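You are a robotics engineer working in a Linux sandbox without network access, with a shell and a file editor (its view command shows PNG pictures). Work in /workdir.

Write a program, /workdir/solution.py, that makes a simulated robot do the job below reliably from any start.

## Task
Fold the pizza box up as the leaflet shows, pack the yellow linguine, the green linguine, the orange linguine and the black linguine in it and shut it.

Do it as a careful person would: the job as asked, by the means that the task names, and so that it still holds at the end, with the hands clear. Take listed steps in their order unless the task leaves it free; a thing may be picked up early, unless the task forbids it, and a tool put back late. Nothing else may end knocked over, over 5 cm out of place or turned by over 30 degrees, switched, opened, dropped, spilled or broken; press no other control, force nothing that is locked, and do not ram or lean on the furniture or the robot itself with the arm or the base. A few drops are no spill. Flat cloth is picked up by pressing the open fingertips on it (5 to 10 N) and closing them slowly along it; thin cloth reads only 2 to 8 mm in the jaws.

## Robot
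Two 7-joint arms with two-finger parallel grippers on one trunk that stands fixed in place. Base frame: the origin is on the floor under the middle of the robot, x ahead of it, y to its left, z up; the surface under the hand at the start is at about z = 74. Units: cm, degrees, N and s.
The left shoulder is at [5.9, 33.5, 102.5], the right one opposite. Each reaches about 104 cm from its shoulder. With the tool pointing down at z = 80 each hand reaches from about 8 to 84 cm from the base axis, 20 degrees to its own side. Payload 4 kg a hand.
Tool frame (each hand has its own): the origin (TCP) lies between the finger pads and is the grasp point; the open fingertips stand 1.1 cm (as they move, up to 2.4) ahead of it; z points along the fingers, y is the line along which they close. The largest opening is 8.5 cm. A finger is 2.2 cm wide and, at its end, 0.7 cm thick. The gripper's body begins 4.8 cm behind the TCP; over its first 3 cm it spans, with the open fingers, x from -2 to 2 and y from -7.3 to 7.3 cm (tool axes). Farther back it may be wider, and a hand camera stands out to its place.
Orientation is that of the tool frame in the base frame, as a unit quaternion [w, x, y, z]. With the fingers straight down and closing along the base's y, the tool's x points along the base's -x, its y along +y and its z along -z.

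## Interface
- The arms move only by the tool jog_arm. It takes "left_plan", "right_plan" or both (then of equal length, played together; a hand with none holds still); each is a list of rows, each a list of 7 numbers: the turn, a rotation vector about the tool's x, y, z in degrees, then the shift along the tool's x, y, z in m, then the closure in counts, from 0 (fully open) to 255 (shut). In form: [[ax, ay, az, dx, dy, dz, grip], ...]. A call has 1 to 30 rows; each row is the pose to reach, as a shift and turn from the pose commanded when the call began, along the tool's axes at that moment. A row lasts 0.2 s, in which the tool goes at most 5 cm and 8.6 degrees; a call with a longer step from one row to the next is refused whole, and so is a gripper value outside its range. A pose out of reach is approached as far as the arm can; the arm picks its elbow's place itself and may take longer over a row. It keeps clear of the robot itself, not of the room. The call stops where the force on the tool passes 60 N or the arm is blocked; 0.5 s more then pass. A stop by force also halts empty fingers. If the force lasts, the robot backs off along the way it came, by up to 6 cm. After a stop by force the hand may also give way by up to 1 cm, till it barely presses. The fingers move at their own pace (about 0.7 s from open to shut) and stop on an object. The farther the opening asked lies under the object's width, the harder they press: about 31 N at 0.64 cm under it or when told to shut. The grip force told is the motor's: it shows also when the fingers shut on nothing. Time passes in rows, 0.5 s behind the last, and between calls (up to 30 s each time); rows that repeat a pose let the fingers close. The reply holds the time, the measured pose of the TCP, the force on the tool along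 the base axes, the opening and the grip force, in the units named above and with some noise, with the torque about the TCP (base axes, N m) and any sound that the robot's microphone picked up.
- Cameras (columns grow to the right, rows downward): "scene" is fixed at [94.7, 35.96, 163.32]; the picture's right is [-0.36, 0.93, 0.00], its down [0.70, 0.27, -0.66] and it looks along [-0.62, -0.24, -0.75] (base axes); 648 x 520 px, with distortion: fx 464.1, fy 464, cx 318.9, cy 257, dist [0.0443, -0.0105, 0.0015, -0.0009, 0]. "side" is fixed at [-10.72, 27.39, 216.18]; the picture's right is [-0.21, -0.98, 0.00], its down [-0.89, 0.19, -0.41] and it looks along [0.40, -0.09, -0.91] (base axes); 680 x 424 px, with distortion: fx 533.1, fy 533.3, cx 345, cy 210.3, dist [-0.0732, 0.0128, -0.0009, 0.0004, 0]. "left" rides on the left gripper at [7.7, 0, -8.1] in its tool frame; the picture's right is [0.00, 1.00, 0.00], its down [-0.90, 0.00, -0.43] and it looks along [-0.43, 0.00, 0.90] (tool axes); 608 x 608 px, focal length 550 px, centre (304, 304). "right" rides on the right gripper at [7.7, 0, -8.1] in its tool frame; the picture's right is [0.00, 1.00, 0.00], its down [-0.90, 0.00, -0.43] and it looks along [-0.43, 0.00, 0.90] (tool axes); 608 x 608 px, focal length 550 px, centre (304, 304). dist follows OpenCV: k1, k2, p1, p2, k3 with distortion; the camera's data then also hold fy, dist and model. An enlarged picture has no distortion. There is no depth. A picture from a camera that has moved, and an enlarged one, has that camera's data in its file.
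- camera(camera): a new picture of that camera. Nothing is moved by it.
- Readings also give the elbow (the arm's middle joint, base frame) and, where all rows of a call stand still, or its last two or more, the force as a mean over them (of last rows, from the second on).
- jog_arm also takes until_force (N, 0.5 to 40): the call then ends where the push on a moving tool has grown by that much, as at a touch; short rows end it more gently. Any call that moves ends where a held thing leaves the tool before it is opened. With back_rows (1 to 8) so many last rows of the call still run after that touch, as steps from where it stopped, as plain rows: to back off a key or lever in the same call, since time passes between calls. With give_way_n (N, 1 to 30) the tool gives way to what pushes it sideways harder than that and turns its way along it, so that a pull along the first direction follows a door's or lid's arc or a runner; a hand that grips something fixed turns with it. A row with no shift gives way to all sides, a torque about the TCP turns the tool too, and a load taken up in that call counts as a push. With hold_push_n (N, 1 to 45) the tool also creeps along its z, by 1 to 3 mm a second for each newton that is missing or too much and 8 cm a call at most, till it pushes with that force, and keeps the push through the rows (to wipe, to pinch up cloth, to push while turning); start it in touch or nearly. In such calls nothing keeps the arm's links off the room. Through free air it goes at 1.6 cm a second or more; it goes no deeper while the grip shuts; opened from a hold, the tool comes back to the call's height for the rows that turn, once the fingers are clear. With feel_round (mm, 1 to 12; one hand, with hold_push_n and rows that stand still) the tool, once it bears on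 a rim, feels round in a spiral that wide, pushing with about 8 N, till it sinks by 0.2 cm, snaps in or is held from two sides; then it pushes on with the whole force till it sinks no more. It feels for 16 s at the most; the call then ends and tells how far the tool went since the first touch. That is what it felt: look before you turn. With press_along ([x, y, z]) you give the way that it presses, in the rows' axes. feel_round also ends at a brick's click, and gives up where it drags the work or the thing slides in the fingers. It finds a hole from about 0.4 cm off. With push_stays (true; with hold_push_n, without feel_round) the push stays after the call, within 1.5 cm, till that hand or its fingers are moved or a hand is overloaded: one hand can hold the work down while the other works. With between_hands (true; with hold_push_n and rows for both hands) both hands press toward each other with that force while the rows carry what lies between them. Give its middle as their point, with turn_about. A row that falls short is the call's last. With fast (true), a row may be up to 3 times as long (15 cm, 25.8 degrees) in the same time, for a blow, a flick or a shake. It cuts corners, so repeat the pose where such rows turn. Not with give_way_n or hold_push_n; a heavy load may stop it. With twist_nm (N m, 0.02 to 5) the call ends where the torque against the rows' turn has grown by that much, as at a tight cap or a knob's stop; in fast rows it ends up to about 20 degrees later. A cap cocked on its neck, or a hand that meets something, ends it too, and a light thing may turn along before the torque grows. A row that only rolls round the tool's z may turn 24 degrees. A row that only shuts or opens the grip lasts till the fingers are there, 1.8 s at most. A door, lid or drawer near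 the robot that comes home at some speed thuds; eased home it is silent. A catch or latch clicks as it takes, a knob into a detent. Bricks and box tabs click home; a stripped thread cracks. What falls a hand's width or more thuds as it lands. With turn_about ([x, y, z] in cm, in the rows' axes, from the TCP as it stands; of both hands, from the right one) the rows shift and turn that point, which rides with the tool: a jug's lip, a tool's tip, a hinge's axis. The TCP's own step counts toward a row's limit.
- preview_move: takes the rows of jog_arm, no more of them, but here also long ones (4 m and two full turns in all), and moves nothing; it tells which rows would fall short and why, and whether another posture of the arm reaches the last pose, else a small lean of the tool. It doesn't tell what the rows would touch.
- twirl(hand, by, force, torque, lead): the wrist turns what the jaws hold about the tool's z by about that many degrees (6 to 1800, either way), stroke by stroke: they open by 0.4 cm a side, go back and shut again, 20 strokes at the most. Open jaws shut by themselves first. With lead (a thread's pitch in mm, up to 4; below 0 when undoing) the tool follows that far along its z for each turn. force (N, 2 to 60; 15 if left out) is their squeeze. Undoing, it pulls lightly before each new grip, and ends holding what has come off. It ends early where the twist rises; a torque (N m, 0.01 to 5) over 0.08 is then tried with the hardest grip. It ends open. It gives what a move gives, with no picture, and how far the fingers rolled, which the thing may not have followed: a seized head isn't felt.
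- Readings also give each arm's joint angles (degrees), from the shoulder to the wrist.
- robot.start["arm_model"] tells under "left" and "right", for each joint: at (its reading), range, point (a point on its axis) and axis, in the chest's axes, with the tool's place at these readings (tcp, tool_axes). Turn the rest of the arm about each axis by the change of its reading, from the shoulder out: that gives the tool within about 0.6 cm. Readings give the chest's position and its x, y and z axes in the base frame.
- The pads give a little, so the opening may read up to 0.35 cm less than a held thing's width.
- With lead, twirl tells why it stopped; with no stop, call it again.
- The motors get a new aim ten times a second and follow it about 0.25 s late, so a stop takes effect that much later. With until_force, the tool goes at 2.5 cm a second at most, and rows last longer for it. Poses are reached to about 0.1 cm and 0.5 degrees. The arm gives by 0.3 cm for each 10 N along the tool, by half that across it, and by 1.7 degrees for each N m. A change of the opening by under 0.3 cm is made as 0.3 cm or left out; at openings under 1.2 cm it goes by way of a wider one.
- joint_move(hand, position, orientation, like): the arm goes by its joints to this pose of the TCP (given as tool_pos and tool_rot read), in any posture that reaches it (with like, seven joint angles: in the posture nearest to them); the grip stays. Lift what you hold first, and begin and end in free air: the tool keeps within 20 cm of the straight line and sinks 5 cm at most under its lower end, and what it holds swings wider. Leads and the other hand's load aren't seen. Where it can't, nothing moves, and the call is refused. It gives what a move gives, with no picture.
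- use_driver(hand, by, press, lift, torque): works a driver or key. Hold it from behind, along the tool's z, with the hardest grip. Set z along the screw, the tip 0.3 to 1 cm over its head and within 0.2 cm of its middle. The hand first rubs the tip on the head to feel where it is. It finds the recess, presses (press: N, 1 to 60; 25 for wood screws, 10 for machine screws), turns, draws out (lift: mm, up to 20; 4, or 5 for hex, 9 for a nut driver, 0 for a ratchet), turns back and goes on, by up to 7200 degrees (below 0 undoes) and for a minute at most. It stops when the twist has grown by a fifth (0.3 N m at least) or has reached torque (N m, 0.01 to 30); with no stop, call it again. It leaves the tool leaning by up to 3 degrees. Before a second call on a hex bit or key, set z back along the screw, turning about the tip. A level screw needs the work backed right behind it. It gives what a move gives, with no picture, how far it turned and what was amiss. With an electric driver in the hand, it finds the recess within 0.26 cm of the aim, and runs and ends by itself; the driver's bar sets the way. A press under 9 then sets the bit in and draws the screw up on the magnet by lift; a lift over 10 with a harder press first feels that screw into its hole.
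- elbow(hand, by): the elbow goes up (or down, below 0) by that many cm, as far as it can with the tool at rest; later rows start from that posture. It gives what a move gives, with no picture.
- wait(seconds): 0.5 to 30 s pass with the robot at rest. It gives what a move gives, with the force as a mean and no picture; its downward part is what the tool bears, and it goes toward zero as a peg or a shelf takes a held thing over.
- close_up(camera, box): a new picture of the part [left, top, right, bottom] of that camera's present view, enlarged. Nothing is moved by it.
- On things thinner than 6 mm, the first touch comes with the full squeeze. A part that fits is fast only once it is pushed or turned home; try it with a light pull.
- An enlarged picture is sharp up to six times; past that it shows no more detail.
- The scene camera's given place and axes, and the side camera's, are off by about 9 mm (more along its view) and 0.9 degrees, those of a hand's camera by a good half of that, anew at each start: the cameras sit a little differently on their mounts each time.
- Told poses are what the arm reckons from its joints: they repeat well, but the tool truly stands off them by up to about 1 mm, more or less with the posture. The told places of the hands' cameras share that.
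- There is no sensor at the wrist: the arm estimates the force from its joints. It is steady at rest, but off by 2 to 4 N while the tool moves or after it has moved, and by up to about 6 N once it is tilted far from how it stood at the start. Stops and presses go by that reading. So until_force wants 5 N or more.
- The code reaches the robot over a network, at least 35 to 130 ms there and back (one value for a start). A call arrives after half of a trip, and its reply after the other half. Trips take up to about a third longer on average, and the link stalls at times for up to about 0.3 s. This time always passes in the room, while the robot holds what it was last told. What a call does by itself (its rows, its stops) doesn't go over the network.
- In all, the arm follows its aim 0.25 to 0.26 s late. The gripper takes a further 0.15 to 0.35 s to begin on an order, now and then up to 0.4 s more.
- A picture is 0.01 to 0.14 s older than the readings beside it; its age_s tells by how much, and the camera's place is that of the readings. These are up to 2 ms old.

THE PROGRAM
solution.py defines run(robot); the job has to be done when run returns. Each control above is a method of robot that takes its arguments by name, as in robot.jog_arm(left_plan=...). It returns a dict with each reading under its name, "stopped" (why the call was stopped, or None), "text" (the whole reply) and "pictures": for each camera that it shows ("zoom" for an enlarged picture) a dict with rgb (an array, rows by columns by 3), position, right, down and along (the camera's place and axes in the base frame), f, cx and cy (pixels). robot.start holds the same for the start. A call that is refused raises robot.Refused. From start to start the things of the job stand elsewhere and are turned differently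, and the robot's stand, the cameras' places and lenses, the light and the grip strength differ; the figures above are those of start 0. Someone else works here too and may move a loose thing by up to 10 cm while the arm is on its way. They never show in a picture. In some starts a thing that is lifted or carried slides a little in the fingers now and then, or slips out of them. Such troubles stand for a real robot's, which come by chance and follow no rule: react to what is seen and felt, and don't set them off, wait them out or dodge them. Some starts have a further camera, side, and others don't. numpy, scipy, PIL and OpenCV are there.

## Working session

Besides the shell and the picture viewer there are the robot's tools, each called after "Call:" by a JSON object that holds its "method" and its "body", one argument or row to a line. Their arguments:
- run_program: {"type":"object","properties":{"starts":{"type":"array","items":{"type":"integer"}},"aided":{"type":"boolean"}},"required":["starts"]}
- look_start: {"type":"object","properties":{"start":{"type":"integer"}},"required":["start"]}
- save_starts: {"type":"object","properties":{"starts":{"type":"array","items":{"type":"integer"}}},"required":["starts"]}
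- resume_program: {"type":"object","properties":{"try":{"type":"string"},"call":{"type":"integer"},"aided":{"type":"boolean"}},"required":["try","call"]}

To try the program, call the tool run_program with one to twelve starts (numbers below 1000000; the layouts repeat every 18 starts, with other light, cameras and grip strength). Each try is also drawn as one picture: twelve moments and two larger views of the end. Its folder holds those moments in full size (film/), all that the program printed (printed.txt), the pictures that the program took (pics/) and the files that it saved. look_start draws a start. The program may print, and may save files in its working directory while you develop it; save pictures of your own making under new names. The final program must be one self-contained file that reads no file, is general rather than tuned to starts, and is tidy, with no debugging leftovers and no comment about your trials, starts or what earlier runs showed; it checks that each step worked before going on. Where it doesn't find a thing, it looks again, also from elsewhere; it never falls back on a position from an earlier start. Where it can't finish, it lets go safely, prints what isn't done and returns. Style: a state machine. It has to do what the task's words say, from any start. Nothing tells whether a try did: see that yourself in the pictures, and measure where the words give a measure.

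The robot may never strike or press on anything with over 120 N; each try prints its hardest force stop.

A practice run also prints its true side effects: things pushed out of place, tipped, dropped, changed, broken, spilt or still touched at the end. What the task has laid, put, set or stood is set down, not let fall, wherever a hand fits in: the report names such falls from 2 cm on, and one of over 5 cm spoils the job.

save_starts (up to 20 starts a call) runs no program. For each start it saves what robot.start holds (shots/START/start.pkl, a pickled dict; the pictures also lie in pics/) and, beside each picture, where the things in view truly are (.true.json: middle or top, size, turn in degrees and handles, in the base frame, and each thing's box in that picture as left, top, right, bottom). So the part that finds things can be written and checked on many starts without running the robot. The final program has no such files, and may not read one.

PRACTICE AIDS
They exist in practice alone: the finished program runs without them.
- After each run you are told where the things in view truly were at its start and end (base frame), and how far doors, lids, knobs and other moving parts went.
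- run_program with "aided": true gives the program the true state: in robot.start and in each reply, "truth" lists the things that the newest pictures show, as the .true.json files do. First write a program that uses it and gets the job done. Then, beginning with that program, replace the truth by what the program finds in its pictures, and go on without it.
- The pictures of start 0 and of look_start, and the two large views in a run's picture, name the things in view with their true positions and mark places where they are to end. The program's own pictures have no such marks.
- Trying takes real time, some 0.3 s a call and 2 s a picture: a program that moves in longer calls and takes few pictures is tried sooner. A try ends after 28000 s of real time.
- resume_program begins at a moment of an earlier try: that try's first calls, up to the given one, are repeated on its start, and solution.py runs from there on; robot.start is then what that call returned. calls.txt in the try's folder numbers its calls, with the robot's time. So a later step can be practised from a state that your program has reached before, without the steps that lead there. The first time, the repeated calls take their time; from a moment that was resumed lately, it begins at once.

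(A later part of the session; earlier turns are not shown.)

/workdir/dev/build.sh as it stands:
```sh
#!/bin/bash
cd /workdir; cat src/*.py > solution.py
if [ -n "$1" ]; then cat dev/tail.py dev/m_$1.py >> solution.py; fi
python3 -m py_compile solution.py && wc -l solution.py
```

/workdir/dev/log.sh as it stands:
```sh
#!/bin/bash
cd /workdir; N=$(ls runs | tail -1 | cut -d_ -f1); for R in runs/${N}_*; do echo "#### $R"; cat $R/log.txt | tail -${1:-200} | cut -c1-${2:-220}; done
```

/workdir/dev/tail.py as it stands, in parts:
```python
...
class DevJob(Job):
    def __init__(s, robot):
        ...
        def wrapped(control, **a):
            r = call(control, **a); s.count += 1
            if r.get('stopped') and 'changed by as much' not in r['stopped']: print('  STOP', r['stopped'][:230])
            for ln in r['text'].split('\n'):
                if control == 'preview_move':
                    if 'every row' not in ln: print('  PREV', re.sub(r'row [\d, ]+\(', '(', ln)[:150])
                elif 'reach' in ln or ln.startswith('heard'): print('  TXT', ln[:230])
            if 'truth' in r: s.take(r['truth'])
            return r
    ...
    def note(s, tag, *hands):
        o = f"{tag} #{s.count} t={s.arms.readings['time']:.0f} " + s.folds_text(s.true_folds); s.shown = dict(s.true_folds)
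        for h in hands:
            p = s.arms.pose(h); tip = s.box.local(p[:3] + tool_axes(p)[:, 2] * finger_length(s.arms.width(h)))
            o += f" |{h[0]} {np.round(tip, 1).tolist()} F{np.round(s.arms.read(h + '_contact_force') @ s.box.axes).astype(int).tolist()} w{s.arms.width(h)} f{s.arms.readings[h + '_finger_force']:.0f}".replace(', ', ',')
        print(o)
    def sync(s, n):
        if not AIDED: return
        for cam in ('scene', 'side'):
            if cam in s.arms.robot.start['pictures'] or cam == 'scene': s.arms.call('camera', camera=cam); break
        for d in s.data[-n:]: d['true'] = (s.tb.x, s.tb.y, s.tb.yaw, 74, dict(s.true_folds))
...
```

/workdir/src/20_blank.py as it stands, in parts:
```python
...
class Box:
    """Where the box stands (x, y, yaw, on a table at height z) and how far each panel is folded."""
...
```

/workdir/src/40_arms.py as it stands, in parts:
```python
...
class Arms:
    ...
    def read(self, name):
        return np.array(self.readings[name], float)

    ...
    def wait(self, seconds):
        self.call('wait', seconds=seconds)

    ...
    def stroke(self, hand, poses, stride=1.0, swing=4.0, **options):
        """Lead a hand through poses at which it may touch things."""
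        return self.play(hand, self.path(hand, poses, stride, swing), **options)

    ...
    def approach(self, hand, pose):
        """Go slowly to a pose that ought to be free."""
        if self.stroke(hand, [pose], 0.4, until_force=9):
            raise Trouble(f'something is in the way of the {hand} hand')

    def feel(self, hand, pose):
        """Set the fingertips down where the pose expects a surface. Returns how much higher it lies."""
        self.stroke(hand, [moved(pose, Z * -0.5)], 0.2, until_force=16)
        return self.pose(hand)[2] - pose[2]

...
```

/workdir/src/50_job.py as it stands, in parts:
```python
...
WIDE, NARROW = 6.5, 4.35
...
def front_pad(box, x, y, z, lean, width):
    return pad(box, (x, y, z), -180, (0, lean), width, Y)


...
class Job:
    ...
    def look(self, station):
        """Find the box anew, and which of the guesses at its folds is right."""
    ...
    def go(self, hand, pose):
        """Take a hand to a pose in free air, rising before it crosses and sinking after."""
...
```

Call:
{"method": "run_program", "body": {
  "starts": [36,41],
  "aided": true
}}

```text
start 36: the program ran to its end; ended at 1391 s after 841 calls; force stops 0; side effects: none; picture: runs/051_start36/film.png
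truly, at the start (base frame, cm): pizza box middle [38.1, -6.5, 74.1], turned -167.0 degrees; linguine middle [44.1, 33.6, 76.5], turned 148.0 degrees; pizza box inside top [38.1, -6.7, 74.3], turned -167.0 degrees; linguine middle [36.8, 38.1, 76.5], turned -142.0 degrees; linguine middle [39.2, 25.7, 76.5], turned -72.0 degrees; linguine middle [31.9, 30.3, 76.5], turned -2.0 degrees; pizza box front wall middle [35.6, 4.0, 74.1], turned to -0.0 degrees (shut 90.0, open 0.0); pizza box wall top middle [35.0, 6.4, 74.1], turned to -0.0 degrees (shut 90.0, open 0.0); pizza box inner wall middle [34.5, 8.8, 74.1], turned to 0.0 degrees (shut 90.0, open 0.0); pizza box left front ear middle [45.6, 6.5, 74.1], turned to -0.0 degrees (shut 90.0, open 0.0); press piston middle [50.5, 47.5, 75.4], turned 90.0 degrees; pizza box left side middle [48.1, -4.2, 74.1], turned to 0.0 degrees (shut 90.0, open 0.0); pizza box right front ear middle [25.5, 1.9, 74.1], turned to -0.0 degrees (shut 90.0, open 0.0); press bridge middle [50.0, 59.5, 74.7], turned -90.0 degrees; thumb nut middle [58.5, 46.0, 77.3], turned 90.0 degrees; pizza box right side middle [28.0, -8.9, 74.1], turned to 0.0 degrees (shut 90.0, open 0.0)
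truly, at the end (base frame, cm): pizza box middle [40.2, -14.1, 74.1], turned -180.0 degrees; linguine middle [43.6, -10.8, 75.8], turned 150.0 degrees; pizza box inside top [40.2, -14.2, 74.3], turned -180.0 degrees; linguine middle [36.9, -10.8, 75.8], turned -142.0 degrees; linguine middle [37.1, -17.5, 75.8], turned -51.0 degrees; linguine middle [43.9, -17.4, 75.8], turned 19.0 degrees; pizza box lid middle [40.2, -14.8, 78.1], turned to 95.1 degrees (shut 90.0, open 0.0); pizza box wall top middle [40.2, -5.7, 78.5], turned to 90.5 degrees (shut 90.0, open 0.0); pizza box left lid wing middle [48.0, -14.5, 76.5], turned to 87.5 degrees (shut 90.0, open 0.0); pizza box left side middle [48.4, -14.0, 76.3], turned to 89.6 degrees (shut 90.0, open 0.0); pizza box left front ear middle [45.6, -5.7, 76.3], turned to 89.5 degrees (shut 90.0, open 0.0); pizza box inner wall middle [40.2, -6.1, 76.3], turned to 88.6 degrees (shut 90.0, open 0.0); pizza box lid flap middle [40.2, -6.6, 76.1], turned to 84.5 degrees (shut 90.0, open 0.0); pizza box front wall middle [40.2, -5.4, 76.3], turned to 89.3 degrees (shut 90.0, open 0.0); pizza box left back ear middle [46.0, -22.4, 76.3], turned to 89.3 degrees (shut 90.0, open 0.0); pizza box right lid wing middle [32.5, -14.6, 76.5], turned to 87.5 degrees (shut 90.0, open 0.0)
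truly, parts that move: pizza box front wall turns from 90 (shut) to 0 (open) degrees: -0 at the start, -0.3 to 91.8 on the way, 89.3 at the end; pizza box wall top turns from 90 (shut) to 0 (open) degrees: -0 at the start, -1.3 to 95.1 on the way, 90.5 at the end; pizza box inner wall turns from 90 (shut) to 0 (open) degrees: 0 at the start, 0 to 154.8 on the way, 88.6 at the end; pizza box left front ear turns from 90 (shut) to 0 (open) degrees: -0 at the start, -2.6 to 143.5 on the way, 89.5 at the end; pizza box left side turns from 90 (shut) to 0 (open) degrees: 0 at the start, 0 to 135.6 on the way, 89.6 at the end; pizza box right front ear turns from 90 (shut) to 0 (open) degrees: -0 at the start, -4.9 to 141.4 on the way, 89.5 at the end; pizza box right side turns from 90 (shut) to 0 (open) degrees: 0 at the start, 0 to 136.8 on the way, 89.6 at the end; pizza box back wall turns from 90 (shut) to 0 (open) degrees: -0 at the start, -9.2 to 40.6 on the way, 40 at the end

start 41: the program ran to its end; ended at 656 s after 424 calls; force stops 0; side effects: pizza box lid is still touched; picture: runs/051_start41/film.png
truly, at the start (base frame, cm): pizza box middle [62.4, -21.8, 74.1], turned 157.0 degrees; linguine middle [59.4, 15.5, 76.5], turned -167.0 degrees; pizza box inside top [62.4, -22.0, 74.3], turned 157.0 degrees; linguine middle [51.0, 13.5, 76.5], turned -97.0 degrees; linguine middle [61.5, 6.5, 76.5], turned -27.0 degrees; linguine middle [53.1, 4.6, 76.5], turned 43.0 degrees; pizza box right side middle [52.9, -17.8, 74.1], turned to 0.0 degrees (shut 90.0, open 0.0); pizza box right back ear middle [48.8, -27.8, 74.1], turned to 0.0 degrees (shut 90.0, open 0.0); pasta nest board middle [56.2, 10.0, 74.5], turned 13.0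 degrees; pizza box back wall middle [58.2, -31.8, 74.1], turned to -0.0 degrees (shut 90.0, open 0.0); pizza box right front ear middle [57.2, -7.7, 74.1], turned to -0.0 degrees (shut 90.0, open 0.0); press piston middle [65.5, 32.5, 75.4], turned 90.0 degrees; pizza box right lid wing middle [45.5, -38.0, 74.1], turned to 0.0 degrees (shut 90.0, open 0.0); pizza box front wall middle [66.6, -11.9, 74.1], turned to -0.0 degrees (shut 90.0, open 0.0); thumb nut middle [73.5, 25.0, 77.3], turned 90.0 degrees; thumb nut middle [73.5, 31.0, 77.3], turned 90.0 degrees
truly, at the end (base frame, cm): pizza box middle [50.8, -22.4, 74.1], turned -179.0 degrees; linguine middle [59.4, 15.5, 76.5], turned -167.0 degrees; pizza box inside top [50.8, -22.5, 74.3], turned -179.0 degrees; linguine middle [51.0, 13.5, 76.5], turned -97.0 degrees; linguine middle [61.5, 6.5, 76.5], turned -27.0 degrees; linguine middle [53.1, 4.6, 76.5], turned 43.0 degrees; pizza box lid middle [51.0, -43.5, 74.1], turned to 0.0 degrees (shut 90.0, open 0.0); pizza box back wall middle [50.9, -33.2, 74.1], turned to -0.0 degrees (shut 90.0, open 0.0); pizza box left lid wing middle [60.3, -43.7, 74.2], turned to 0.2 degrees (shut 90.0, open 0.0); pizza box right lid wing middle [41.6, -43.9, 74.2], turned to 0.4 degrees (shut 90.0, open 0.0); pizza box left back ear middle [56.6, -31.0, 76.3], turned to 82.0 degrees (shut 90.0, open 0.0); pizza box right back ear middle [45.1, -31.0, 76.3], turned to 83.9 degrees (shut 90.0, open 0.0); pizza box lid flap middle [51.1, -53.3, 74.2], turned to 0.3 degrees (shut 90.0, open 0.0); pizza box left side middle [59.0, -22.3, 76.3], turned to 89.6 degrees (shut 90.0, open 0.0); pizza box right side middle [42.6, -22.4, 76.3], turned to 89.7 degrees (shut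 90.0, open 0.0); pizza box inner wall middle [50.7, -14.4, 76.3], turned to 88.3 degrees (shut 90.0, open 0.0)
truly, parts that move: pizza box right side turns from 90 (shut) to 0 (open) degrees: 0 at the start, 0 to 135.1 on the way, 89.7 at the end; pizza box right back ear turns from 90 (shut) to 0 (open) degrees: 0 at the start, -1.6 to 145.1 on the way, 83.9 at the end; pizza box back wall turns from 90 (shut) to 0 (open) degrees: -0 at the start, -1.2 to 0.5 on the way, -0 at the end; pizza box right front ear turns from 90 (shut) to 0 (open) degrees: -0 at the start, -1.7 to 140.9 on the way, 89.5 at the end; pizza box right lid wing turns from 90 (shut) to 0 (open) degrees: 0 at the start, 0 to 0.4 on the way, 0.4 at the end; pizza box front wall turns from 90 (shut) to 0 (open) degrees: -0 at the start, -0.2 to 90.6 on the way, 89.3 at the end; pizza box lid turns from 90 (shut) to 0 (open) degrees: 0 at the start, -0.4 to 0.1 on the way, 0 at the end; pizza box lid flap turns from 90 (shut) to 0 (open) degrees: 0 at the start, 0 to 0.3 on the way, 0.3 at the end
```

```bash
cd /workdir && dev/log.sh 200 200
```

```text
#### runs/051_start36
== side #118 [ 39.  -13.5  -0.3] J [ 94.  13.  72. 113. -14.  64.  59.] [  35.   17.   21.  102.    2.   64. -106.]
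  TXT right hand out of reach, approached as far as the arm can: row 1
look #131 t=176 
cracked -0.14 [0. 0.] #136 t=189 FS=54 |r [7.1,-4.0,3.7] F[12,-4,6] w6.75 f8
  TXT right hand out of reach, approached as far as the arm can: row 1
  TXT right hand out of reach, approached as far as the arm can: row 1
look #146 t=197 FS=23
  TXT right hand out of reach, approached as far as the arm can: row 1
  TXT right hand out of reach, approached as far as the arm can: row 1
look #162 t=213 
bent #167 t=230 FS=136 FFE=-3 FBE=-3 |r [3.6,-3.8,2.7] F[4,-1,3] w4.41 f3
  TXT right hand out of reach, approached as far as the arm can: row 1
  TXT right hand out of reach, approached as far as the arm can: row 1
look #177 t=239 FS=79
== ear #177 [ 39.  -13.8  -0.7] J [  55.   55.   30.  119. -113.   63.  155.] [  42.    7.   21.  116.    5.   61. -115.]
  STOP stopped in row 5 (left hand): the held thing left the tool; the commanded pose is now the measured one
  TXT right hand out of reach, approached as far as the arm can: row 1
  TXT right hand out of reach, approached as far as the arm can: row 1
look #194 t=256 
ear #199 t=272 NS=110 NBE=25 FW=2 BW=-8 |r [-6.6,-8.0,2.3] F[-13,-22,6] w0.0 f26
  TXT right hand out of reach, approached as far as the arm can: row 1
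  TXT right hand out of reach, approached as far as the arm can: row 1
look #209 t=280 NS=80 NBE=12
== place #209 [ 41.1 -13.1   5.8] J [  52.   55.   30.  118. -112.   62.  156.] [  38.   17.   25.  104.    0.   63. -105.]
  STOP stopped in row 5 (left hand): the held thing left the tool; the commanded pose is now the measured one
  TXT left hand out of reach, approached as far as the arm can: row 1
slid #219 t=298 NS=90 |r [-8.6,0.0,2.0] F[1,0,-2] w0.27 f29
  TXT right hand out of reach, approached as far as the arm can: row 1
  TXT right hand out of reach, approached as far as the arm can: row 1
look #230 t=307 NS=80
== ear #230 [ 39.  -13.6   0.3] J [ 62.  19.  35.  99. -12.  66.  60.] [  40.   18.   28.  102.   -0.   64. -104.]
  TXT right hand out of reach, approached as far as the arm can: row 1
  TXT right hand out of reach, approached as far as the arm can: row 1
look #244 t=322 
ear #249 t=338 NS=74 NBE=150 |r [-5.7,-6.7,2.3] F[0,-1,0] w0.0 f26
  TXT right hand out of reach, approached as far as the arm can: row 1
  TXT right hand out of reach, approached as far as the arm can: row 1
look #259 t=347 NBE=87
== ear #259 [ 39.5 -13.5   1.9] J [  35.   51.    4.  118. -112.   44.  164.] [  36.   17.   21.  103.    1.   63. -105.]
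ear #264 t=366 FS=75 FBE=141 |r [5.8,-6.8,2.0] F[-2,-1,0] w0.0 f25
  TXT right hand out of reach, approached as far as the arm can: row 1
  TXT right hand out of reach, approached as far as the arm can: row 1
look #274 t=376 FBE=82
== ear #274 [ 39.5 -13.6   1.9] J [  35.   51.    4.  118. -112.   44.  164.] [  45.    8.   24.  114.    4.   61. -111.]
  STOP stopped in row 5 (left hand): the held thing left the tool; the commanded pose is now the measured one
  TXT left hand out of reach, approached as far as the arm can: row 1
look #291 t=398 
ear #296 t=415 NS=77 NFE=141 |l [-5.8,6.8,2.0] F[-3,1,0] w0.0 f28
look #304 t=422 NFE=82
== ear #304 [ 39.4 -13.5   2. ] J [ 41.  23.  15. 102. -38.  48.  84.] [  2.  42.   0. 127. -71.  30. -22.]
ear #309 t=439 FFE=142 |l [5.8,6.9,2.0] F[-4,2,0] w0.0 f25
look #317 t=446 FFE=83
== inner_wall #317 [ 39.4 -13.5   2.1] J [ 46.  16.  11. 113. -37.  41.  79.] [  2.  42.   0. 127. -71.  30. -22.]
cracked -0.09 [0. 0.] #322 t=461 WT=6 IW=56 |l [0.1,11.9,4.0] F[-5,12,13] w6.84 f10
look #330 t=468 IW=25
inner #334 t=486 WT=13 IW=155 |l [0.1,10.7,1.1] F[-4,4,5] w0.0 f25
look #342 t=495 FW=4 IW=91
== front_wall #342 [ 39.5 -13.6   2.2] J [ 23.  24. -10. 101. -25.  43.  72.] [  2.  42.   0. 127. -71.  30. -22.]
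raised #345 t=508 FFE=92 NFE=88 FW=84 IW=87 |l [-3.5,6.2,5.4] F[-1,4,-1] w6.6 f2
  STOP stopped in row 4 (left hand): the held thing left the tool; the commanded pose is now the measured one
rolled #354 t=521 FS=86 NS=86 FFE=90 NFE=90 FW=90 WT=37 IW=126 |l [-3.5,8.0,2.4] F[-4,-5,10] w1.47 f30
pinched #359 t=529 WT=51 IW=122 |l [-3.4,8.2,1.7] F[-2,-1,5] w1.2 f8
  STOP stopped in row 4 (left hand): the held thing left the tool; the commanded pose is now the measured one
  TXT heard: click, click
pressed #364 t=539 FS=89 NS=89 WT=85 IW=96 |l [-3.4,8.6,1.4] F[-2,4,-1] w0.96 f34 |r [5.6,8.1,3.5] F[-7,-11,41] w0.0 f19
jaw 1.3 #365 t=542 WT=95 IW=86 |l [-3.4,8.6,1.4] F[-4,2,-1] w1.35 f0 |r [5.6,8.4,3.4] F[-4,-7,40] w0.0 f20
  TXT right hand out of reach, approached as far as the arm can: row 1
look #380 t=561 WT=93
== place #380 [ 39.9 -13.1   5.9] J [ 27.  23.  -4. 101. -28.  44.  75.] [-10.  16.  24. 100.  -7.  65. -52.]
slid #386 t=574  |r [-8.1,-0.1,2.0] F[1,-1,0] w0.27 f28
look #395 t=581 
== lid_edge #395 [ 39.6 -13.5   0.2] J [ 41.  16.   4. 100.  -1.  64.  49.] [  28.   17.   11.  102.    5.   64. -109.]
  TXT right hand out of reach, approached as far as the arm can: row 1
  TXT right hand out of reach, approached as far as the arm can: row 1
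  TXT right hand out of reach, approached as far as the arm can: row 1
look #411 t=601 
cracked -0.10 [ -0. -24.] #416 t=614 NWg=47 |r [-5.5,-23.7,3.2] F[-15,-5,6] w6.81 f9
look #424 t=620 NWg=19
  STOP stopped in row 2 (left hand): the held thing left the tool; the commanded pose is now the measured one
look #440 t=639 
bent #445 t=656 NWg=146 |r [-3.2,-23.6,2.3] F[-2,0,4] w4.35 f1
look #453 t=664 NWg=86
== lid_edge #453 [ 40.  -13.8   0.9] J [ 29.  68. -39.  85. -25.   1.  79.] [ 16.  17.  17. 108.   9.  55. -94.]
  STOP stopped in row 5 (left hand): the held thing left the tool; the commanded pose is now the measured one
  TXT right hand out of reach, approached as far as the arm can: row 1
  TXT right hand out of reach, approached as far as the arm can: row 1
  TXT right hand out of reach, approached as far as the arm can: row 1
look #472 t=687 
cracked -0.12 [0. 0.] #477 t=699 FWg=62 |r [5.7,-23.7,3.3] F[10,-3,7] w6.72 f8
  TXT right hand out of reach, approached as far as the arm can: row 1
  TXT right hand out of reach, approached as far as the arm can: row 1
look #487 t=707 FWg=28
  TXT right hand out of reach, approached as far as the arm can: row 1
  TXT right hand out of reach, approached as far as the arm can: row 1
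  TXT right hand out of reach, approached as far as the arm can: row 1
look #505 t=730 
bent #510 t=746 FWg=145 |r [3.3,-23.5,1.9] F[2,0,5] w4.44 f1
  TXT right hand out of reach, approached as far as the arm can: row 1
  TXT right hand out of reach, approached as far as the arm can: row 1
look #520 t=755 FWg=84
== lid_edge #520 [ 40.2 -14.4   0.1] J [ 29.  68. -40.  84. -19.   2.  74.] [ 27.   8.  28. 121.  11.  52. -96.]
cracked -0.13 [0. 0.] #525 t=769 F=69 |r [0.3,-26.9,3.5] F[-1,-11,15] w6.84 f10
  TXT right hand out of reach, approached as far as the arm can: row 1
  TXT right hand out of reach, approached as far as the arm can: row 1
look #535 t=778 F=32
bent #540 t=796 F=140 |r [0.1,-25.0,2.2] F[-1,-3,1] w4.35 f2
  TXT right hand out of reach, approached as far as the arm can: row 1
  TXT right hand out of reach, approached as far as the arm can: row 1
look #550 t=806 F=81
== back_wall #550 [ 40.3 -14.4   0.4] J [ 29.  68. -40.  84. -19.   2.  74.] [ 27.   8.  29. 121.  11.  52. -95.]
  STOP stopped in row 2 (left hand): the held thing left the tool; the commanded pose is now the measured one
  TXT right hand out of reach, approached as far as the arm can: row 1
  TXT right hand out of reach, approached as far as the arm can: row 1
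look #567 t=824 
flap pinched #571 t=834  |r [0.0,-29.5,1.6] F[0,-2,0] w0.27 f29
behind #579 t=855 BW=20 F=80 |r [-0.0,-25.7,2.8] F[1,0,-1] w0.0 f28
  TXT left hand out of reach, approached as far as the arm can: row 1
  TXT left hand out of reach, approached as far as the arm can: row 1
look #594 t=880 FBE=85 BW=40
== pack #594 [ 40.2 -14.    0.8] J [ 46.  21.   2.  99. -30.  44.  64.] [-53.  30. -14.  91. -16.  80. 136.]
  TXT left hand out of reach, approached as far as the arm can: row 1
  TXT left hand out of reach, approached as far as the arm can: row 1
gripped #607 t=896  |l [-7.7,44.4,1.5] F[-4,-2,1] w5.16 f10
low #609 t=905  |l [3.3,-3.3,1.0] F[-2,1,-1] w5.16 f10
  TXT left hand out of reach, approached as far as the arm can: row 1
  TXT left hand out of reach, approached as far as the arm can: row 1
look #620 t=914 
== pack #620 [ 40.2 -14.    0.8] J [ 60.  21.  21. 100. -40.  47.  72.] [-53.  30. -14.  91. -16.  80. 136.]
  TXT left hand out of reach, approached as far as the arm can: row 1
  TXT left hand out of reach, approached as far as the arm can: row 1
gripped #633 t=931  |l [-0.4,39.6,1.4] F[-4,1,0] w5.25 f10
low #635 t=939  |l [-3.3,-3.3,0.7] F[-3,1,2] w5.25 f10
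  TXT left hand out of reach, approached as far as the arm can: row 1
  TXT left hand out of reach, approached as far as the arm can: row 1
look #646 t=948 
== pack #646 [ 40.2 -14.    0.4] J [ 41.  27.   4.  88. -32.  51.  70.] [-53.  30. -14.  91. -16.  80. 136.]
  TXT left hand out of reach, approached as far as the arm can: row 1
gripped #658 t=964  |l [4.3,47.5,1.6] F[-1,-2,-1] w5.16 f8
low #660 t=972  |l [3.3,3.3,0.9] F[-3,0,1] w5.16 f8
look #669 t=978 
== pack #669 [ 40.2 -14.    0.8] J [ 56.  20.  16. 100. -38.  47.  71.] [-53.  30. -14.  91. -16.  80. 136.]
  TXT left hand out of reach, approached as far as the arm can: row 1
  TXT left hand out of reach, approached as far as the arm can: row 1
gripped #682 t=995  |l [-2.7,52.2,1.4] F[-3,0,0] w5.25 f10
low #684 t=1003  |l [-3.5,3.3,0.9] F[-4,0,-1] w5.25 f10
  TXT left hand out of reach, approached as far as the arm can: row 1
look #694 t=1012 
== shut #694 [ 40.2 -14.    0.4] J [ 48.  28.  16.  88. -38.  54.  75.] [-53.  30. -14.  91. -16.  80. 136.]
142 #704 t=1043 L=52 FWg=87 |r [0.0,1.6,12.6] F[0,-1,0] w0.0 f24
166 #707 t=1049 L=75 |r [0.0,3.9,8.1] F[1,1,0] w0.0 f24
tucked #708 t=1052 F=104 |l [-0.1,7.8,5.9] F[-4,2,-1] w0.0 f24
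171 #709 t=1054 L=80 |r [0.1,4.0,7.2] F[0,-1,4] w0.0 f24
183 #712 t=1064 L=92 F=89 |r [0.1,4.4,4.7] F[0,0,3] w0.0 f24
  TXT left hand out of reach, approached as far as the arm can: row 1
look #723 t=1088 FBE=90 NBE=90
== shut #723 [ 40.2 -13.9   0.4] J [ 43.  28.   9.  87. -35.  53.  72.] [-52.  30. -13.  91. -16.  80. 136.]
142 #733 t=1119  |r [0.1,1.6,12.5] F[0,0,-1] w0.0 f27
166 #736 t=1125  |r [0.2,3.9,8.1] F[0,1,0] w0.0 f27
tucked #737 t=1128  |l [0.1,7.9,5.9] F[-1,0,-3] w0.0 f24
171 #738 t=1130  |r [0.2,4.2,7.0] F[1,2,-1] w0.0 f27
183 #741 t=1140 L=95 F=85 |r [0.2,4.4,4.7] F[-1,2,5] w0.0 f24
  TXT left hand out of reach, approached as far as the arm can: row 1
  TXT left hand out of reach, approached as far as the arm can: row 1
look #753 t=1163 
== shut #753 [ 40.2 -14.    0.6] J [ 28.  22. -22.  98. -16.  41.  53.] [-51.  30. -12.  91. -17.  80. 136.]
142 #763 t=1195  |r [-0.1,1.4,12.5] F[0,0,0] w0.0 f27
166 #766 t=1201  |r [-0.1,3.8,8.0] F[0,0,0] w0.0 f27
tucked #767 t=1205  |l [-0.0,7.8,6.0] F[-1,-1,-1] w0.0 f27
171 #768 t=1206  |r [-0.0,4.1,7.0] F[0,1,0] w0.0 f28
183 #771 t=1216  |r [-0.1,4.3,4.7] F[-1,1,4] w0.0 f24
  TXT left hand out of reach, approached as far as the arm can: row 1
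look #782 t=1238 
== shut #782 [ 40.2 -14.    0.6] J [ 26.  29. -18.  87. -17.  47.  59.] [-50.  30. -10.  90. -17.  81. 136.]
142 #792 t=1270  |r [0.1,1.5,12.6] F[0,1,0] w0.0 f27
166 #795 t=1276  |r [0.1,3.8,8.2] F[0,0,-1] w0.0 f28
tucked #796 t=1279  |l [0.1,7.8,6.0] F[-2,0,-3] w0.0 f27
171 #797 t=1280  |r [0.1,4.1,7.1] F[1,1,0] w0.0 f28
183 #800 t=1291  |r [0.1,4.3,4.7] F[0,1,1] w0.0 f24
  TXT left hand out of reach, approached as far as the arm can: row 1
  TXT left hand out of reach, approached as far as the arm can: row 1
look #812 t=1315 
== shut #812 [ 40.2 -14.    0.4] J [ 28.  22. -22.  98. -17.  41.  53.] [-50.  30. -10.  91. -18.  81. 137.]
142 #822 t=1346  |r [0.1,1.6,12.6] F[0,1,-1] w0.0 f27
166 #825 t=1352  |r [0.1,3.9,8.1] F[-1,2,0] w0.0 f27
tucked #826 t=1355  |l [0.0,7.8,5.9] F[0,0,0] w0.0 f26
171 #827 t=1357  |r [0.1,4.2,7.1] F[1,1,1] w0.0 f28
183 #830 t=1367  |r [0.1,4.4,4.7] F[0,2,1] w0.0 f24
  TXT left hand out of reach, approached as far as the arm can: row 1
look #841 t=1390 
== shut #841 [ 40.2 -14.1   0.2] J [ 25.  30. -19.  86. -16.  47.  58.] [-48.  29.  -8.  91. -19.  81. 138.]
Traceback (most recent call last):
  File "solution.py", line 1347, in run
    try: s.state = getattr(s, s.state)()
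  File "solution.py", line 1226, in shut
    self.count_try('shutting the lid')
  File "solution.py", line 811, in count_try
    raise GiveUp(f'{step} failed {most} times')
<run_path>.GiveUp: shutting the lid failed 5 times

end #841 t=1390 FS=90 NS=90 FFE=90 NFE=90 FBE=89 NBE=89 FW=89 WT=90 IW=89 BW=40 L=95 FWg=88 NWg=88 F=84
#### runs/051_start41
== find #0 [ 45. -16.   0.] J [ -3.  20. -22.  83.   8.  78. 160.] [-16.  28. -51.  79.  22.  83. 146.]
== calibrate #13 [ 62.1 -21.8 -22.8] J [ 18.  26. -15.  64. -11.  80.  60.] [ 12.   9.  14.  87.  18.  84. -90.]
  TXT right hand out of reach, approached as far as the arm can: row 1
  TXT left hand out of reach, approached as far as the arm can: row 1
cal [-0.32  0.14 -0.53  0.04 -0.08 -0.1 ] [469 448] [ 62.38 -21.92 -22.74]
  TXT right hand out of reach, approached as far as the arm can: row 1
  TXT right hand out of reach, approached as far as the arm can: row 1
  TXT right hand out of reach, approached as far as the arm can: row 1
cal [ 0.01 -0.23 -0.28  0.25 -0.17  0.36] [698 642] [ 62.36 -21.86 -22.67]
== side #45 [ 62.4 -21.9 -22.7] J [27. 56. -2. 28.  1. 96. 84.] [  -2.   34.    7.   84.   -1.   63. -115.]
look #57 t=76 
cracked -0.04 [0. 0.] #62 t=89 NS=45 |r [-6.8,-3.8,3.3] F[-14,-2,7] w6.75 f8
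look #70 t=96 NS=18
look #84 t=111 
bent #89 t=128 NS=135 NFE=-2 NBE=-2 |r [-3.2,-3.7,2.8] F[-4,-1,6] w4.35 f2
look #97 t=134 NS=78
== place #97 [ 63.4 -22.4 -21.3] J [ 21.  83. -23.  29. -27.  60.  89.] [   6.   42.    6.   60.    3.   82. -113.]
  STOP stopped in row 3 (left hand): the held thing left the tool; the commanded pose is now the measured one
slid #106 t=154 NS=89 |r [-8.8,-0.0,2.1] F[2,0,1] w0.27 f26
look #115 t=161 NS=79
== side #115 [ 49.9 -22.   -0.1] J [27. 56. -3. 29.  3. 95. 83.] [  5.  28.  -0.  84.   9.  69. -99.]
look #127 t=175 
cracked -0.14 [0. 0.] #132 t=187 FS=56 |r [6.9,-4.0,3.8] F[11,-2,8] w6.75 f7
look #140 t=193 FS=25
look #154 t=208 
bent #159 t=225 FS=134 |r [3.6,-3.7,2.8] F[4,0,4] w4.4 f2
look #167 t=231 FS=78
== ear #167 [ 49.8 -22.4  -0.7] J [ 12.  67. -40.  88. -27.  11.  93.] [   7.   17.    1.  102.    8.   62. -101.]
  STOP stopped in row 5 (left hand): the held thing left the tool; the commanded pose is now the measured one
look #182 t=246 
ear #187 t=262 NS=76 NBE=145 |r [-5.7,-6.8,2.0] F[1,2,2] w0.0 f25
look #195 t=268 NS=74 NBE=84
== ear #195 [ 49.9 -22.4  -0.5] J [ 12.  67. -40.  87. -25.  13.  91.] [  8.  27.   5.  86.   5.  68. -96.]
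ear #200 t=287 FS=76 FBE=142 |r [5.8,-6.8,2.0] F[-3,1,2] w0.0 f18
look #208 t=295 FBE=83
== ear #208 [ 49.9 -22.4  -0.5] J [ 12.  67. -40.  87. -25.  13.  91.] [ 13.  17.   9. 102.   6.  62. -97.]
  STOP stopped in row 5 (left hand): the held thing left the tool; the commanded pose is now the measured one
look #224 t=315 
ear #229 t=332 NS=77 NFE=140 |l [-5.7,6.8,2.0] F[0,0,2] w0.0 f25
look #237 t=338 NS=75 NFE=82
== ear #237 [ 50.  -22.4  -0.3] J [ 24.  43. -17.  68. -11.  56.  61.] [-14.  47.  -6. 106. -40.  38. -46.]
ear #242 t=354 FFE=140 |l [5.7,6.8,2.0] F[1,1,0] w0.0 f25
  TXT left hand out of reach, approached as far as the arm can: row 1
look #251 t=362 FFE=82
== inner_wall #251 [ 50.1 -22.4  -0.3] J [ 32.  33.  -8.  85. -21.  48.  65.] [-14.  47.  -6. 106. -40.  38. -47.]
cracked -0.09 [0. 0.] #256 t=376 WT=8 IW=57 |l [0.3,11.7,4.1] F[1,9,12] w6.8 f7
look #264 t=384 IW=25
inner #268 t=402 WT=12 IW=155 |l [0.0,10.7,1.1] F[1,1,5] w0.0 f25
look #276 t=411 IW=91
== front_wall #276 [ 50.2 -22.5  -0.5] J [ 34.  33.  -6.  85. -22.  48.  65.] [-14.  47.  -5. 106. -40.  38. -47.]
raised #279 t=423 FFE=88 NFE=87 FW=83 IW=87 |l [-3.5,6.2,5.4] F[3,2,2] w6.64 f2
rolled #287 t=436 FS=90 NS=90 NFE=89 IW=128 |l [-3.6,7.3,2.6] F[5,-12,2] w3.81 f25
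look #297 t=445 FS=78 NS=79 FFE=82 NFE=82 FW=48 IW=91
== front_wall #297 [ 50.3 -22.5  -0.3] J [ 30.  42.  -5.  68. -22.  58.  68.] [-14.  47.  -6. 106. -40.  38. -46.]
raised #300 t=455 FFE=88 NFE=88 FW=86 |l [-3.5,6.1,5.4] F[2,2,-1] w6.56 f1
rolled #308 t=469 FS=86 NS=86 FW=90 WT=22 IW=127 |l [-3.4,7.9,2.9] F[0,-4,13] w1.76 f27
pinched #313 t=478 WT=39 IW=124 |l [-3.3,8.0,2.4] F[-1,2,14] w1.4 f13
  STOP stopped in row 4 (left hand): the held thing left the tool; the commanded pose is now the measured one
pressed #318 t=489 WT=57 IW=120 |l [-3.4,8.4,1.7] F[1,1,0] w1.19 f5 |r [5.3,8.2,1.2] F[1,1,2] w0.0 f25
jaw 1.4 #325 t=503 WT=59 IW=119 |l [-3.4,8.4,1.7] F[2,-1,0] w1.43 f0 |r [5.4,8.3,0.4] F[-3,-1,17] w0.0 f25
look #339 t=522 FS=83 NS=83 FFE=83 NFE=83 FW=55 WT=32 IW=82
== place #339 [ 51.5 -24.5   6.3] J [ 33.  42.   1.  68. -26.  59.  70.] [-24.  32.  13.  75.  -7.  74. -52.]
slid #345 t=535 NS=89 NFE=87 FW=53 |r [-8.4,-0.0,2.0] F[-1,2,0] w0.27 f26
look #354 t=542 NS=82 NFE=83
== front_wall #354 [ 50.3 -21.9   0. ] J [46. 37. 12. 66. -8. 77. 50.] [ 12.  28.  11.  85.   3.  68. -94.]
look #366 t=556 
raised #369 t=566 FS=80 FFE=88 NFE=96 FW=85 WT=29 IW=77 |l [-3.5,6.1,5.3] F[2,4,2] w6.56 f1
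  STOP stopped in row 3 (left hand): the held thing left the tool; the commanded pose is now the measured one
rolled #378 t=581 FS=87 NS=87 FFE=90 NFE=90 FW=91 WT=58 IW=121 |l [-3.5,8.3,2.0] F[3,-4,4] w0.92 f13
pinched #383 t=589 WT=54 |l [-3.5,8.2,1.4] F[2,0,2] w1.16 f4
  STOP stopped in row 3 (left hand): the held thing left the tool; the commanded pose is now the measured one
  TXT heard: click, click
pressed #388 t=599 FS=89 NS=89 WT=91 IW=89 |l [-3.4,8.3,1.4] F[4,0,0] w1.11 f3 |r [5.5,8.2,3.4] F[-7,-6,41] w0.0 f25
jaw 1.3 #389 t=602  |l [-3.6,8.3,1.5] F[1,-1,2] w1.4 f0 |r [5.3,8.3,0.4] F[-5,-2,16] w0.0 f25
look #403 t=620 
== place #403 [ 51.5 -21.4   6.9] J [ 34.  41.   5.  70. -29.  59.  72.] [-25.  31.  10.  76.  -5.  74. -54.]
slid #409 t=634  |r [-8.1,-0.1,2.1] F[-2,2,0] w0.27 f26
look #418 t=642 
== lid_edge #418 [ 50.5 -21.9   0.2] J [ 47.  34.  17.  72. -10.  75.  53.] [ 10.  28.   8.  85.   4.  68. -94.]
  STOP stopped in row 8 (left hand): the arm was blocked (hand on something outside); the commanded pose is now the measured one
TROUBLE stopped in row 8 (left hand): the arm was blocked (hand on something outside); the commanded pose is now the measured one ['lid_edge', 'raise_edge', 'get_ready', 'hold', 'lean_on', 'play']
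at #424 t=656  |l [0.4,-19.0,1.1] F[0,0,4] w8.56 f1 |r [-0.1,-38.0,22.1] F[-2,1,1] w0.0 f25
   J [ 44.  76. -13.  45. -42.  31.  77.] [-25.  31.  11.  75.  -6.  74. -54.]
py", line 884, in hold
    self.arms.lean_on(hand, force)
  File "solution.py", line 583, in lean_on
    self.play(hand, [pose] * 8, hold_push_n=force, push_stays=True, press_along=(-Z @ tool_axes(pose)).tolist())
  File "solution.py", line 554, in play
    raise Trouble(stop)
<run_path>.Trouble: stopped in row 8 (left hand): the arm was blocked (hand on something outside); the commanded pose is now the measured one

end #424 t=656 FS=90 NS=90 FFE=90 NFE=90 FBE=82 NBE=84 FW=89 WT=91 IW=88
```

```bash
cd /workdir
python3 - <<'E'
s=open('/workdir/dev/tail.py').read()
s=s.replace("if r.get('stopped') and 'changed by as much' not in r['stopped']:","if r.get('stopped') and 'changed by as much' not in r['stopped'] and ('held thing' not in r['stopped'] or s.state == 'pack'):")
s=s.replace("elif 'reach' in ln or ln.startswith('heard')","elif ('reach' in ln and control != 'elbow') or ln.startswith('heard')")
open('/workdir/dev/tail.py','w').write(s)
E
tail -4 runs/051_start41/calls.txt | cut -c1-600; sed -n 250,252p runs/051_start41/calls.txt | cut -c1-200; ls runs/051_start41/film runs/051_start41/pics | tail -25
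```

```text
421 648.3 s jog_arm
422 651.5 s jog_arm
423 653.7 s jog_arm
424 656.4 s jog_arm
250 362.2 s camera
251 362.3 s camera
252 362.4 s preview_move
374_scene.png
385_right.json
385_right.png
388_right.json
388_right.png
389_scene.json
389_scene.png
397_left.json
397_left.png
400_left.json
400_left.png
401_scene.json
401_scene.png
436_left.json
436_left.png
439_left.json
439_left.png
440_scene.json
440_scene.png
451_right.json
451_right.png
454_right.json
454_right.png
455_scene.json
455_scene.png
```

View /workdir/runs/051_start41/film.png

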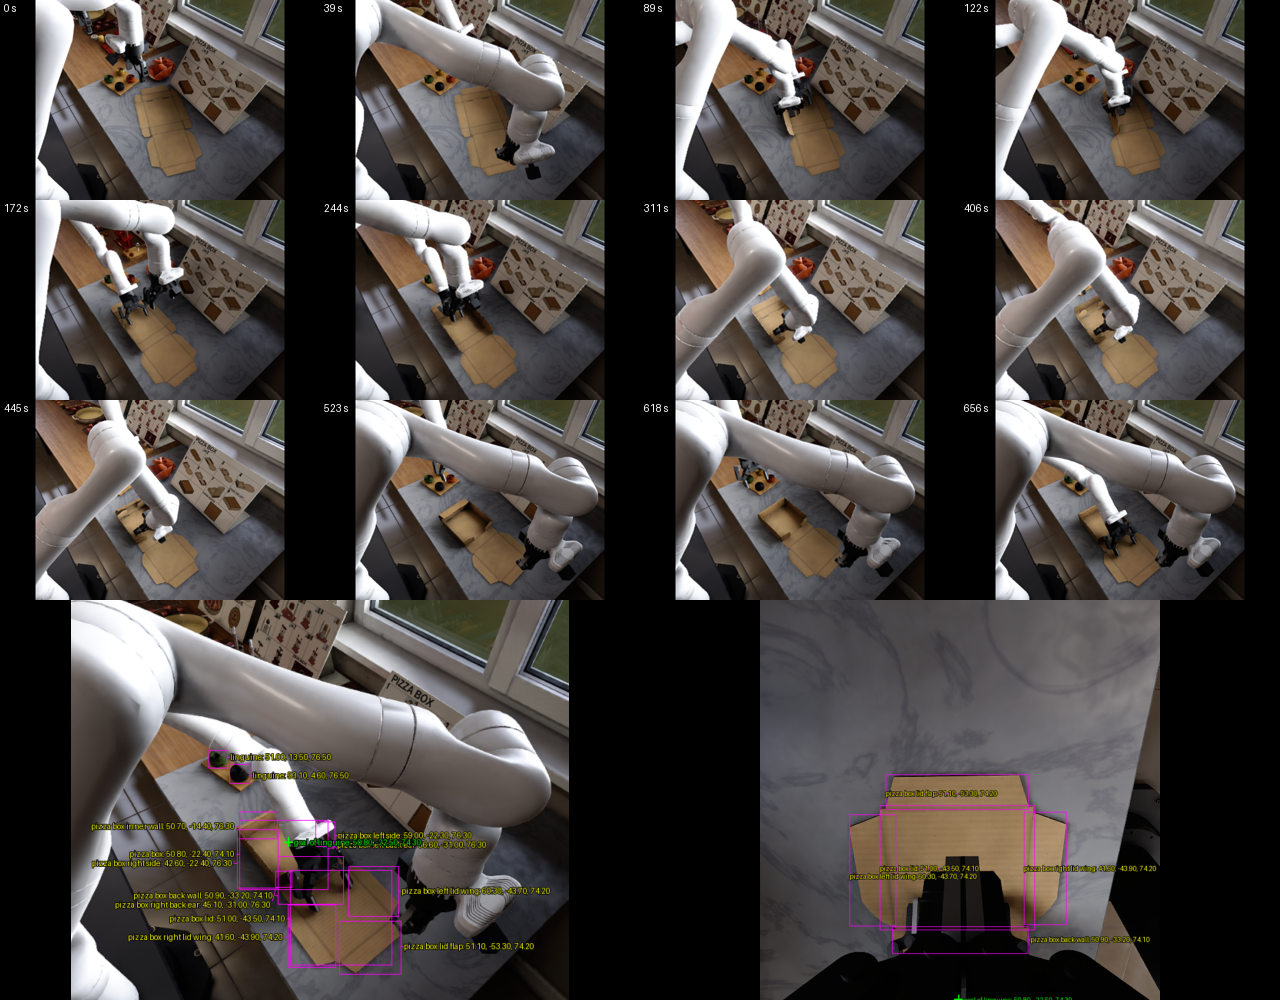

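```bash
cd /workdir && cat > dev/m_res.py <<'E'
FIRST, LAST = 'strip', 'done'
RESUME = dict(holds={'right': 'floor, from behind'}, widths={'left': 8.5, 'right': 8.5})
exec_truth = None
class TheJob(DevJob):
    def read_box(s, views):
        s.sync(len(views))
        s.data[-1].update(guesses=s.guesses, n=len(views))
        s.box = Box(s.tb.x, s.tb.y, s.tb.yaw, 74, s.true_folds)
        s.note('look')
        return True
    def strip(s):
        arms = s.arms
        def P(y, z, lean, w, x=0): return front_pad(s.box, x, y, z, lean, w)
        s.go('left', P(18.6, 6, 6, WIDE)); arms.approach('left', P(18.6, 0.9, 6, WIDE))
        table = np.clip(arms.feel('left', P(18.6, 0, 6, WIDE)), -0.4, 0.3) - 0.08
        arms.stroke('left', [P(18.2, table, 6, WIDE)], 0.4)
        for group in ((0,), (4, 8, 12), (16, 20, 24), (28, 32, 36), (40, 45, 50), (55, 60, 65, 70), (75, 80, 85, 90)):
            poses = []
            for a in group:
                c, sn = np.cos(np.radians(a)), np.sin(np.radians(a))
                poses.append(P(8.65 + 9.05 * c - np.interp(a, (40, 70), (0.9, 0.15)), table + 9.05 * sn - np.interp(a, (45, 75), (0, 0.9)), 6, np.interp(a, (50, 90), (WIDE, 2.5))))
            arms.stroke('left', poses, 0.4); s.note(f'up {a}', 'left')
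        for group in ((10, 20, 30), (40, 50, 60), (70, 80, 90)):
            poses = []
            for a in group:
                c, sn = np.cos(np.radians(a)), np.sin(np.radians(a))
                poses.append(P(8.65 - 3.7 * sn + 0.15 * c - 0.2, 4.5 + 3.7 * c + 0.15 * sn, 6, 2.5))
            arms.stroke('left', poses, 0.5); s.note(f'over {a}', 'left')
        arms.stroke('left', [P(4.4, 4.7, 0, 0)] * 3, 0.5)
        for group in ((10, 20), (30, 40), (50, 60)):
            poses = []
            for a in group:
                c, sn = np.cos(np.radians(a)), np.sin(np.radians(a))
                poses.append(P(7.95 - 3.0 * c - 0.15 * sn - 0.6, 4.4 - 3.0 * sn + 0.15 * c, 0, 0))
            arms.stroke('left', poses, 0.4); s.note(f'down {a}', 'left')
        arms.wait(5)
        arms.stroke('left', [P(4.5, 3, 0, 0), P(4, 5, 0, 0), P(4, 7, 0, 0), P(3, 10, 0, 0)], 0.8); s.note('released', 'left')
        s.look('front')
        return 'done'
E
dev/build.sh res
```

```text
1400 solution.py
```

Call:
{"method": "resume_program", "body": {
  "try": "051_start41",
  "call": 251,
  "aided": true
}}

```text
start 41: the program ran to its end; ended at 412 s after 31 calls; force stops 0; side effects: pizza box is still touched; picture: runs/052_start41/film.png
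truly, at the start (base frame, cm): pizza box middle [62.4, -21.8, 74.1], turned 157.0 degrees; linguine middle [59.4, 15.5, 76.5], turned -167.0 degrees; pizza box inside top [62.4, -22.0, 74.3], turned 157.0 degrees; linguine middle [51.0, 13.5, 76.5], turned -97.0 degrees; linguine middle [61.5, 6.5, 76.5], turned -27.0 degrees; linguine middle [53.1, 4.6, 76.5], turned 43.0 degrees; pizza box right side middle [52.9, -17.8, 74.1], turned to 0.0 degrees (shut 90.0, open 0.0); pizza box right back ear middle [48.8, -27.8, 74.1], turned to 0.0 degrees (shut 90.0, open 0.0); pasta nest board middle [56.2, 10.0, 74.5], turned 13.0 degrees; pizza box back wall middle [58.2, -31.8, 74.1], turned to -0.0 degrees (shut 90.0, open 0.0); pizza box right front ear middle [57.2, -7.7, 74.1], turned to -0.0 degrees (shut 90.0, open 0.0); press piston middle [65.5, 32.5, 75.4], turned 90.0 degrees; pizza box right lid wing middle [45.5, -38.0, 74.1], turned to 0.0 degrees (shut 90.0, open 0.0); pizza box front wall middle [66.6, -11.9, 74.1], turned to -0.0 degrees (shut 90.0, open 0.0); thumb nut middle [73.5, 25.0, 77.3], turned 90.0 degrees; thumb nut middle [73.5, 31.0, 77.3], turned 90.0 degrees
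truly, at the end (base frame, cm): pizza box middle [50.2, -22.3, 74.1], turned 180.0 degrees; linguine middle [59.4, 15.5, 76.5], turned -167.0 degrees; pizza box inside top [50.2, -22.5, 74.3], turned 180.0 degrees; linguine middle [51.0, 13.5, 76.5], turned -97.0 degrees; linguine middle [61.5, 6.5, 76.5], turned -27.0 degrees; linguine middle [53.1, 4.6, 76.5], turned 43.0 degrees; pizza box back wall middle [50.1, -33.2, 74.1], turned to 0.4 degrees (shut 90.0, open 0.0); pizza box left back ear middle [56.5, -31.0, 76.9], turned to 82.5 degrees (shut 90.0, open 0.0); pizza box right back ear middle [43.8, -30.9, 76.8], turned to 84.3 degrees (shut 90.0, open 0.0); pizza box left side middle [58.9, -22.4, 76.2], turned to 74.0 degrees (shut 90.0, open 0.0); pizza box right side middle [41.4, -22.3, 76.2], turned to 74.9 degrees (shut 90.0, open 0.0); pizza box left front ear middle [56.4, -13.6, 77.0], turned to 81.4 degrees (shut 90.0, open 0.0); pizza box right front ear middle [44.1, -13.6, 76.9], turned to 81.5 degrees (shut 90.0, open 0.0); pizza box front wall middle [50.2, -11.5, 74.3], turned to 3.6 degrees (shut 90.0, open 0.0); pizza box wall top middle [50.2, -9.0, 74.5], turned to 0.3 degrees (shut 90.0, open 0.0); pizza box lid middle [50.1, -43.5, 74.2], turned to -0.4 degrees (shut 90.0, open 0.0)
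truly, parts that move: pizza box right side turns from 90 (shut) to 0 (open) degrees: 0 at the start, 0 to 135.1 on the way, 74.9 at the end; pizza box right back ear turns from 90 (shut) to 0 (open) degrees: 0 at the start, -1.6 to 145.1 on the way, 84.3 at the end; pizza box back wall turns from 90 (shut) to 0 (open) degrees: -0 at the start, -0.1 to 0.4 on the way, 0.4 at the end; pizza box right front ear turns from 90 (shut) to 0 (open) degrees: -0 at the start, -1.7 to 140.9 on the way, 81.5 at the end; pizza box right lid wing turns from 90 (shut) to 0 (open) degrees: 0 at the start, 0 to 0 on the way, 0 at the end; pizza box front wall turns from 90 (shut) to 0 (open) degrees: -0 at the start, -0 to 21.5 on the way, 3.6 at the end; pizza box lid turns from 90 (shut) to 0 (open) degrees: 0 at the start, -0.4 to 0.1 on the way, -0.4 at the end; pizza box lid flap turns from 90 (shut) to 0 (open) degrees: 0 at the start, 0 to 0 on the way, 0 at the end
```

```bash
cd /workdir && dev/log.sh 40 200
```

```text
#### runs/052_start41
resume [ 46.1 -10.8  95.4 -90.5   0.2  25.6   8.5] [ 50.2 -25.9  75.6 -90.3   0.1 -28.    8.5]
== strip #4 [ 50.1 -22.4  -0.3] J [ 32.  33.  -8.  85. -21.  48.  65.] [-14.  47.  -6. 106. -40.  38. -47.]
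up 0 #9 t=374 FS=74 NS=75 FFE=82 NFE=82 FBE=82 NBE=84 |l [0.1,14.3,0.3] F[1,8,4] w6.72 f6
up 12 #10 t=376 FW=5 WT=6 IW=6 |l [0.1,14.1,2.0] F[2,7,1] w6.67 f5
up 24 #11 t=378 FW=12 WT=13 IW=12 |l [0.1,13.3,3.9] F[2,8,0] w6.67 f5
up 36 #12 t=380 FW=22 WT=16 IW=14 |l [0.1,12.2,5.6] F[0,5,2] w6.64 f3
up 50 #13 t=382 FW=4 |l [0.1,10.7,7.1] F[2,-1,-1] w6.51 f0
up 70 #14 t=384  |l [0.0,9.4,7.9] F[2,-2,0] w4.51 f0
up 90 #15 t=386  |l [0.0,7.2,8.3] F[3,0,0] w2.51 f0
over 30 #16 t=388  |l [-0.0,5.5,8.0] F[3,-2,-1] w2.51 f0
over 60 #17 t=390  |l [0.0,4.1,6.7] F[1,0,1] w2.51 f0
over 90 #18 t=391  |l [-0.0,3.5,4.8] F[2,1,0] w2.51 f0
down 20 #20 t=394  |l [0.0,4.5,3.6] F[1,-1,1] w0.0 f23
down 40 #21 t=396  |l [0.0,4.9,2.7] F[2,-2,2] w0.0 f23
down 60 #22 t=397  |l [-0.0,5.7,1.9] F[2,-1,2] w0.0 f23
released #24 t=406  |l [-0.1,3.0,10.0] F[2,-3,2] w0.0 f23
look #31 t=412 
end #31 t=412 FS=74 NS=75 FFE=81 NFE=82 FBE=82 NBE=84 FW=4
```

```bash
cd /workdir && python3 - <<'E'
s=open('dev/m_res.py').read()
a=s.index("        for group in ((0,)"); b=s.index("        for group in ((10, 20, 30)")
s=s[:a]+'''        def arc(a, ov, lag, w):
            c, sn = np.cos(np.radians(a)), np.sin(np.radians(a))
            return P(8.65 + 9.05 * c - ov, table + 9.05 * sn - lag, 6, w)
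        for group in ((0, 4, 8, 12, 16, 20, 24), (28, 32), (35, 38), (41,), (44,)):
            arms.stroke('left', [arc(a, np.interp(a, (24, 44), (0.9, 1.2)), 0, WIDE) for a in group], 0.4); s.note(f'crack {group[-1]}', 'left')
        arms.stroke('left', [P(18.8, 6.5, 6, WIDE)], 1); s.note('let go', 'left')
        arms.stroke('left', [P(18.6, 0.9, 6, WIDE), P(18.4, table + 0.1, 6, WIDE)], 0.8); s.note('down', 'left')
        for group in ((0, 5, 10, 15, 20, 25), (30, 35, 40), (45, 50, 55), (60, 65, 70), (75, 80, 85, 90)):
            arms.stroke('left', [arc(a, np.interp(a, (40, 70), (0.7, 0.15)), np.interp(a, (50, 75), (-0.1, 0.9)), np.interp(a, (50, 90), (WIDE, 2.5))) for a in group], 0.4); s.note(f'up {group[-1]}', 'left')
'''+s[b:]
open('dev/m_res.py','w').write(s)
E
dev/build.sh res
```

```text
1403 solution.py
```

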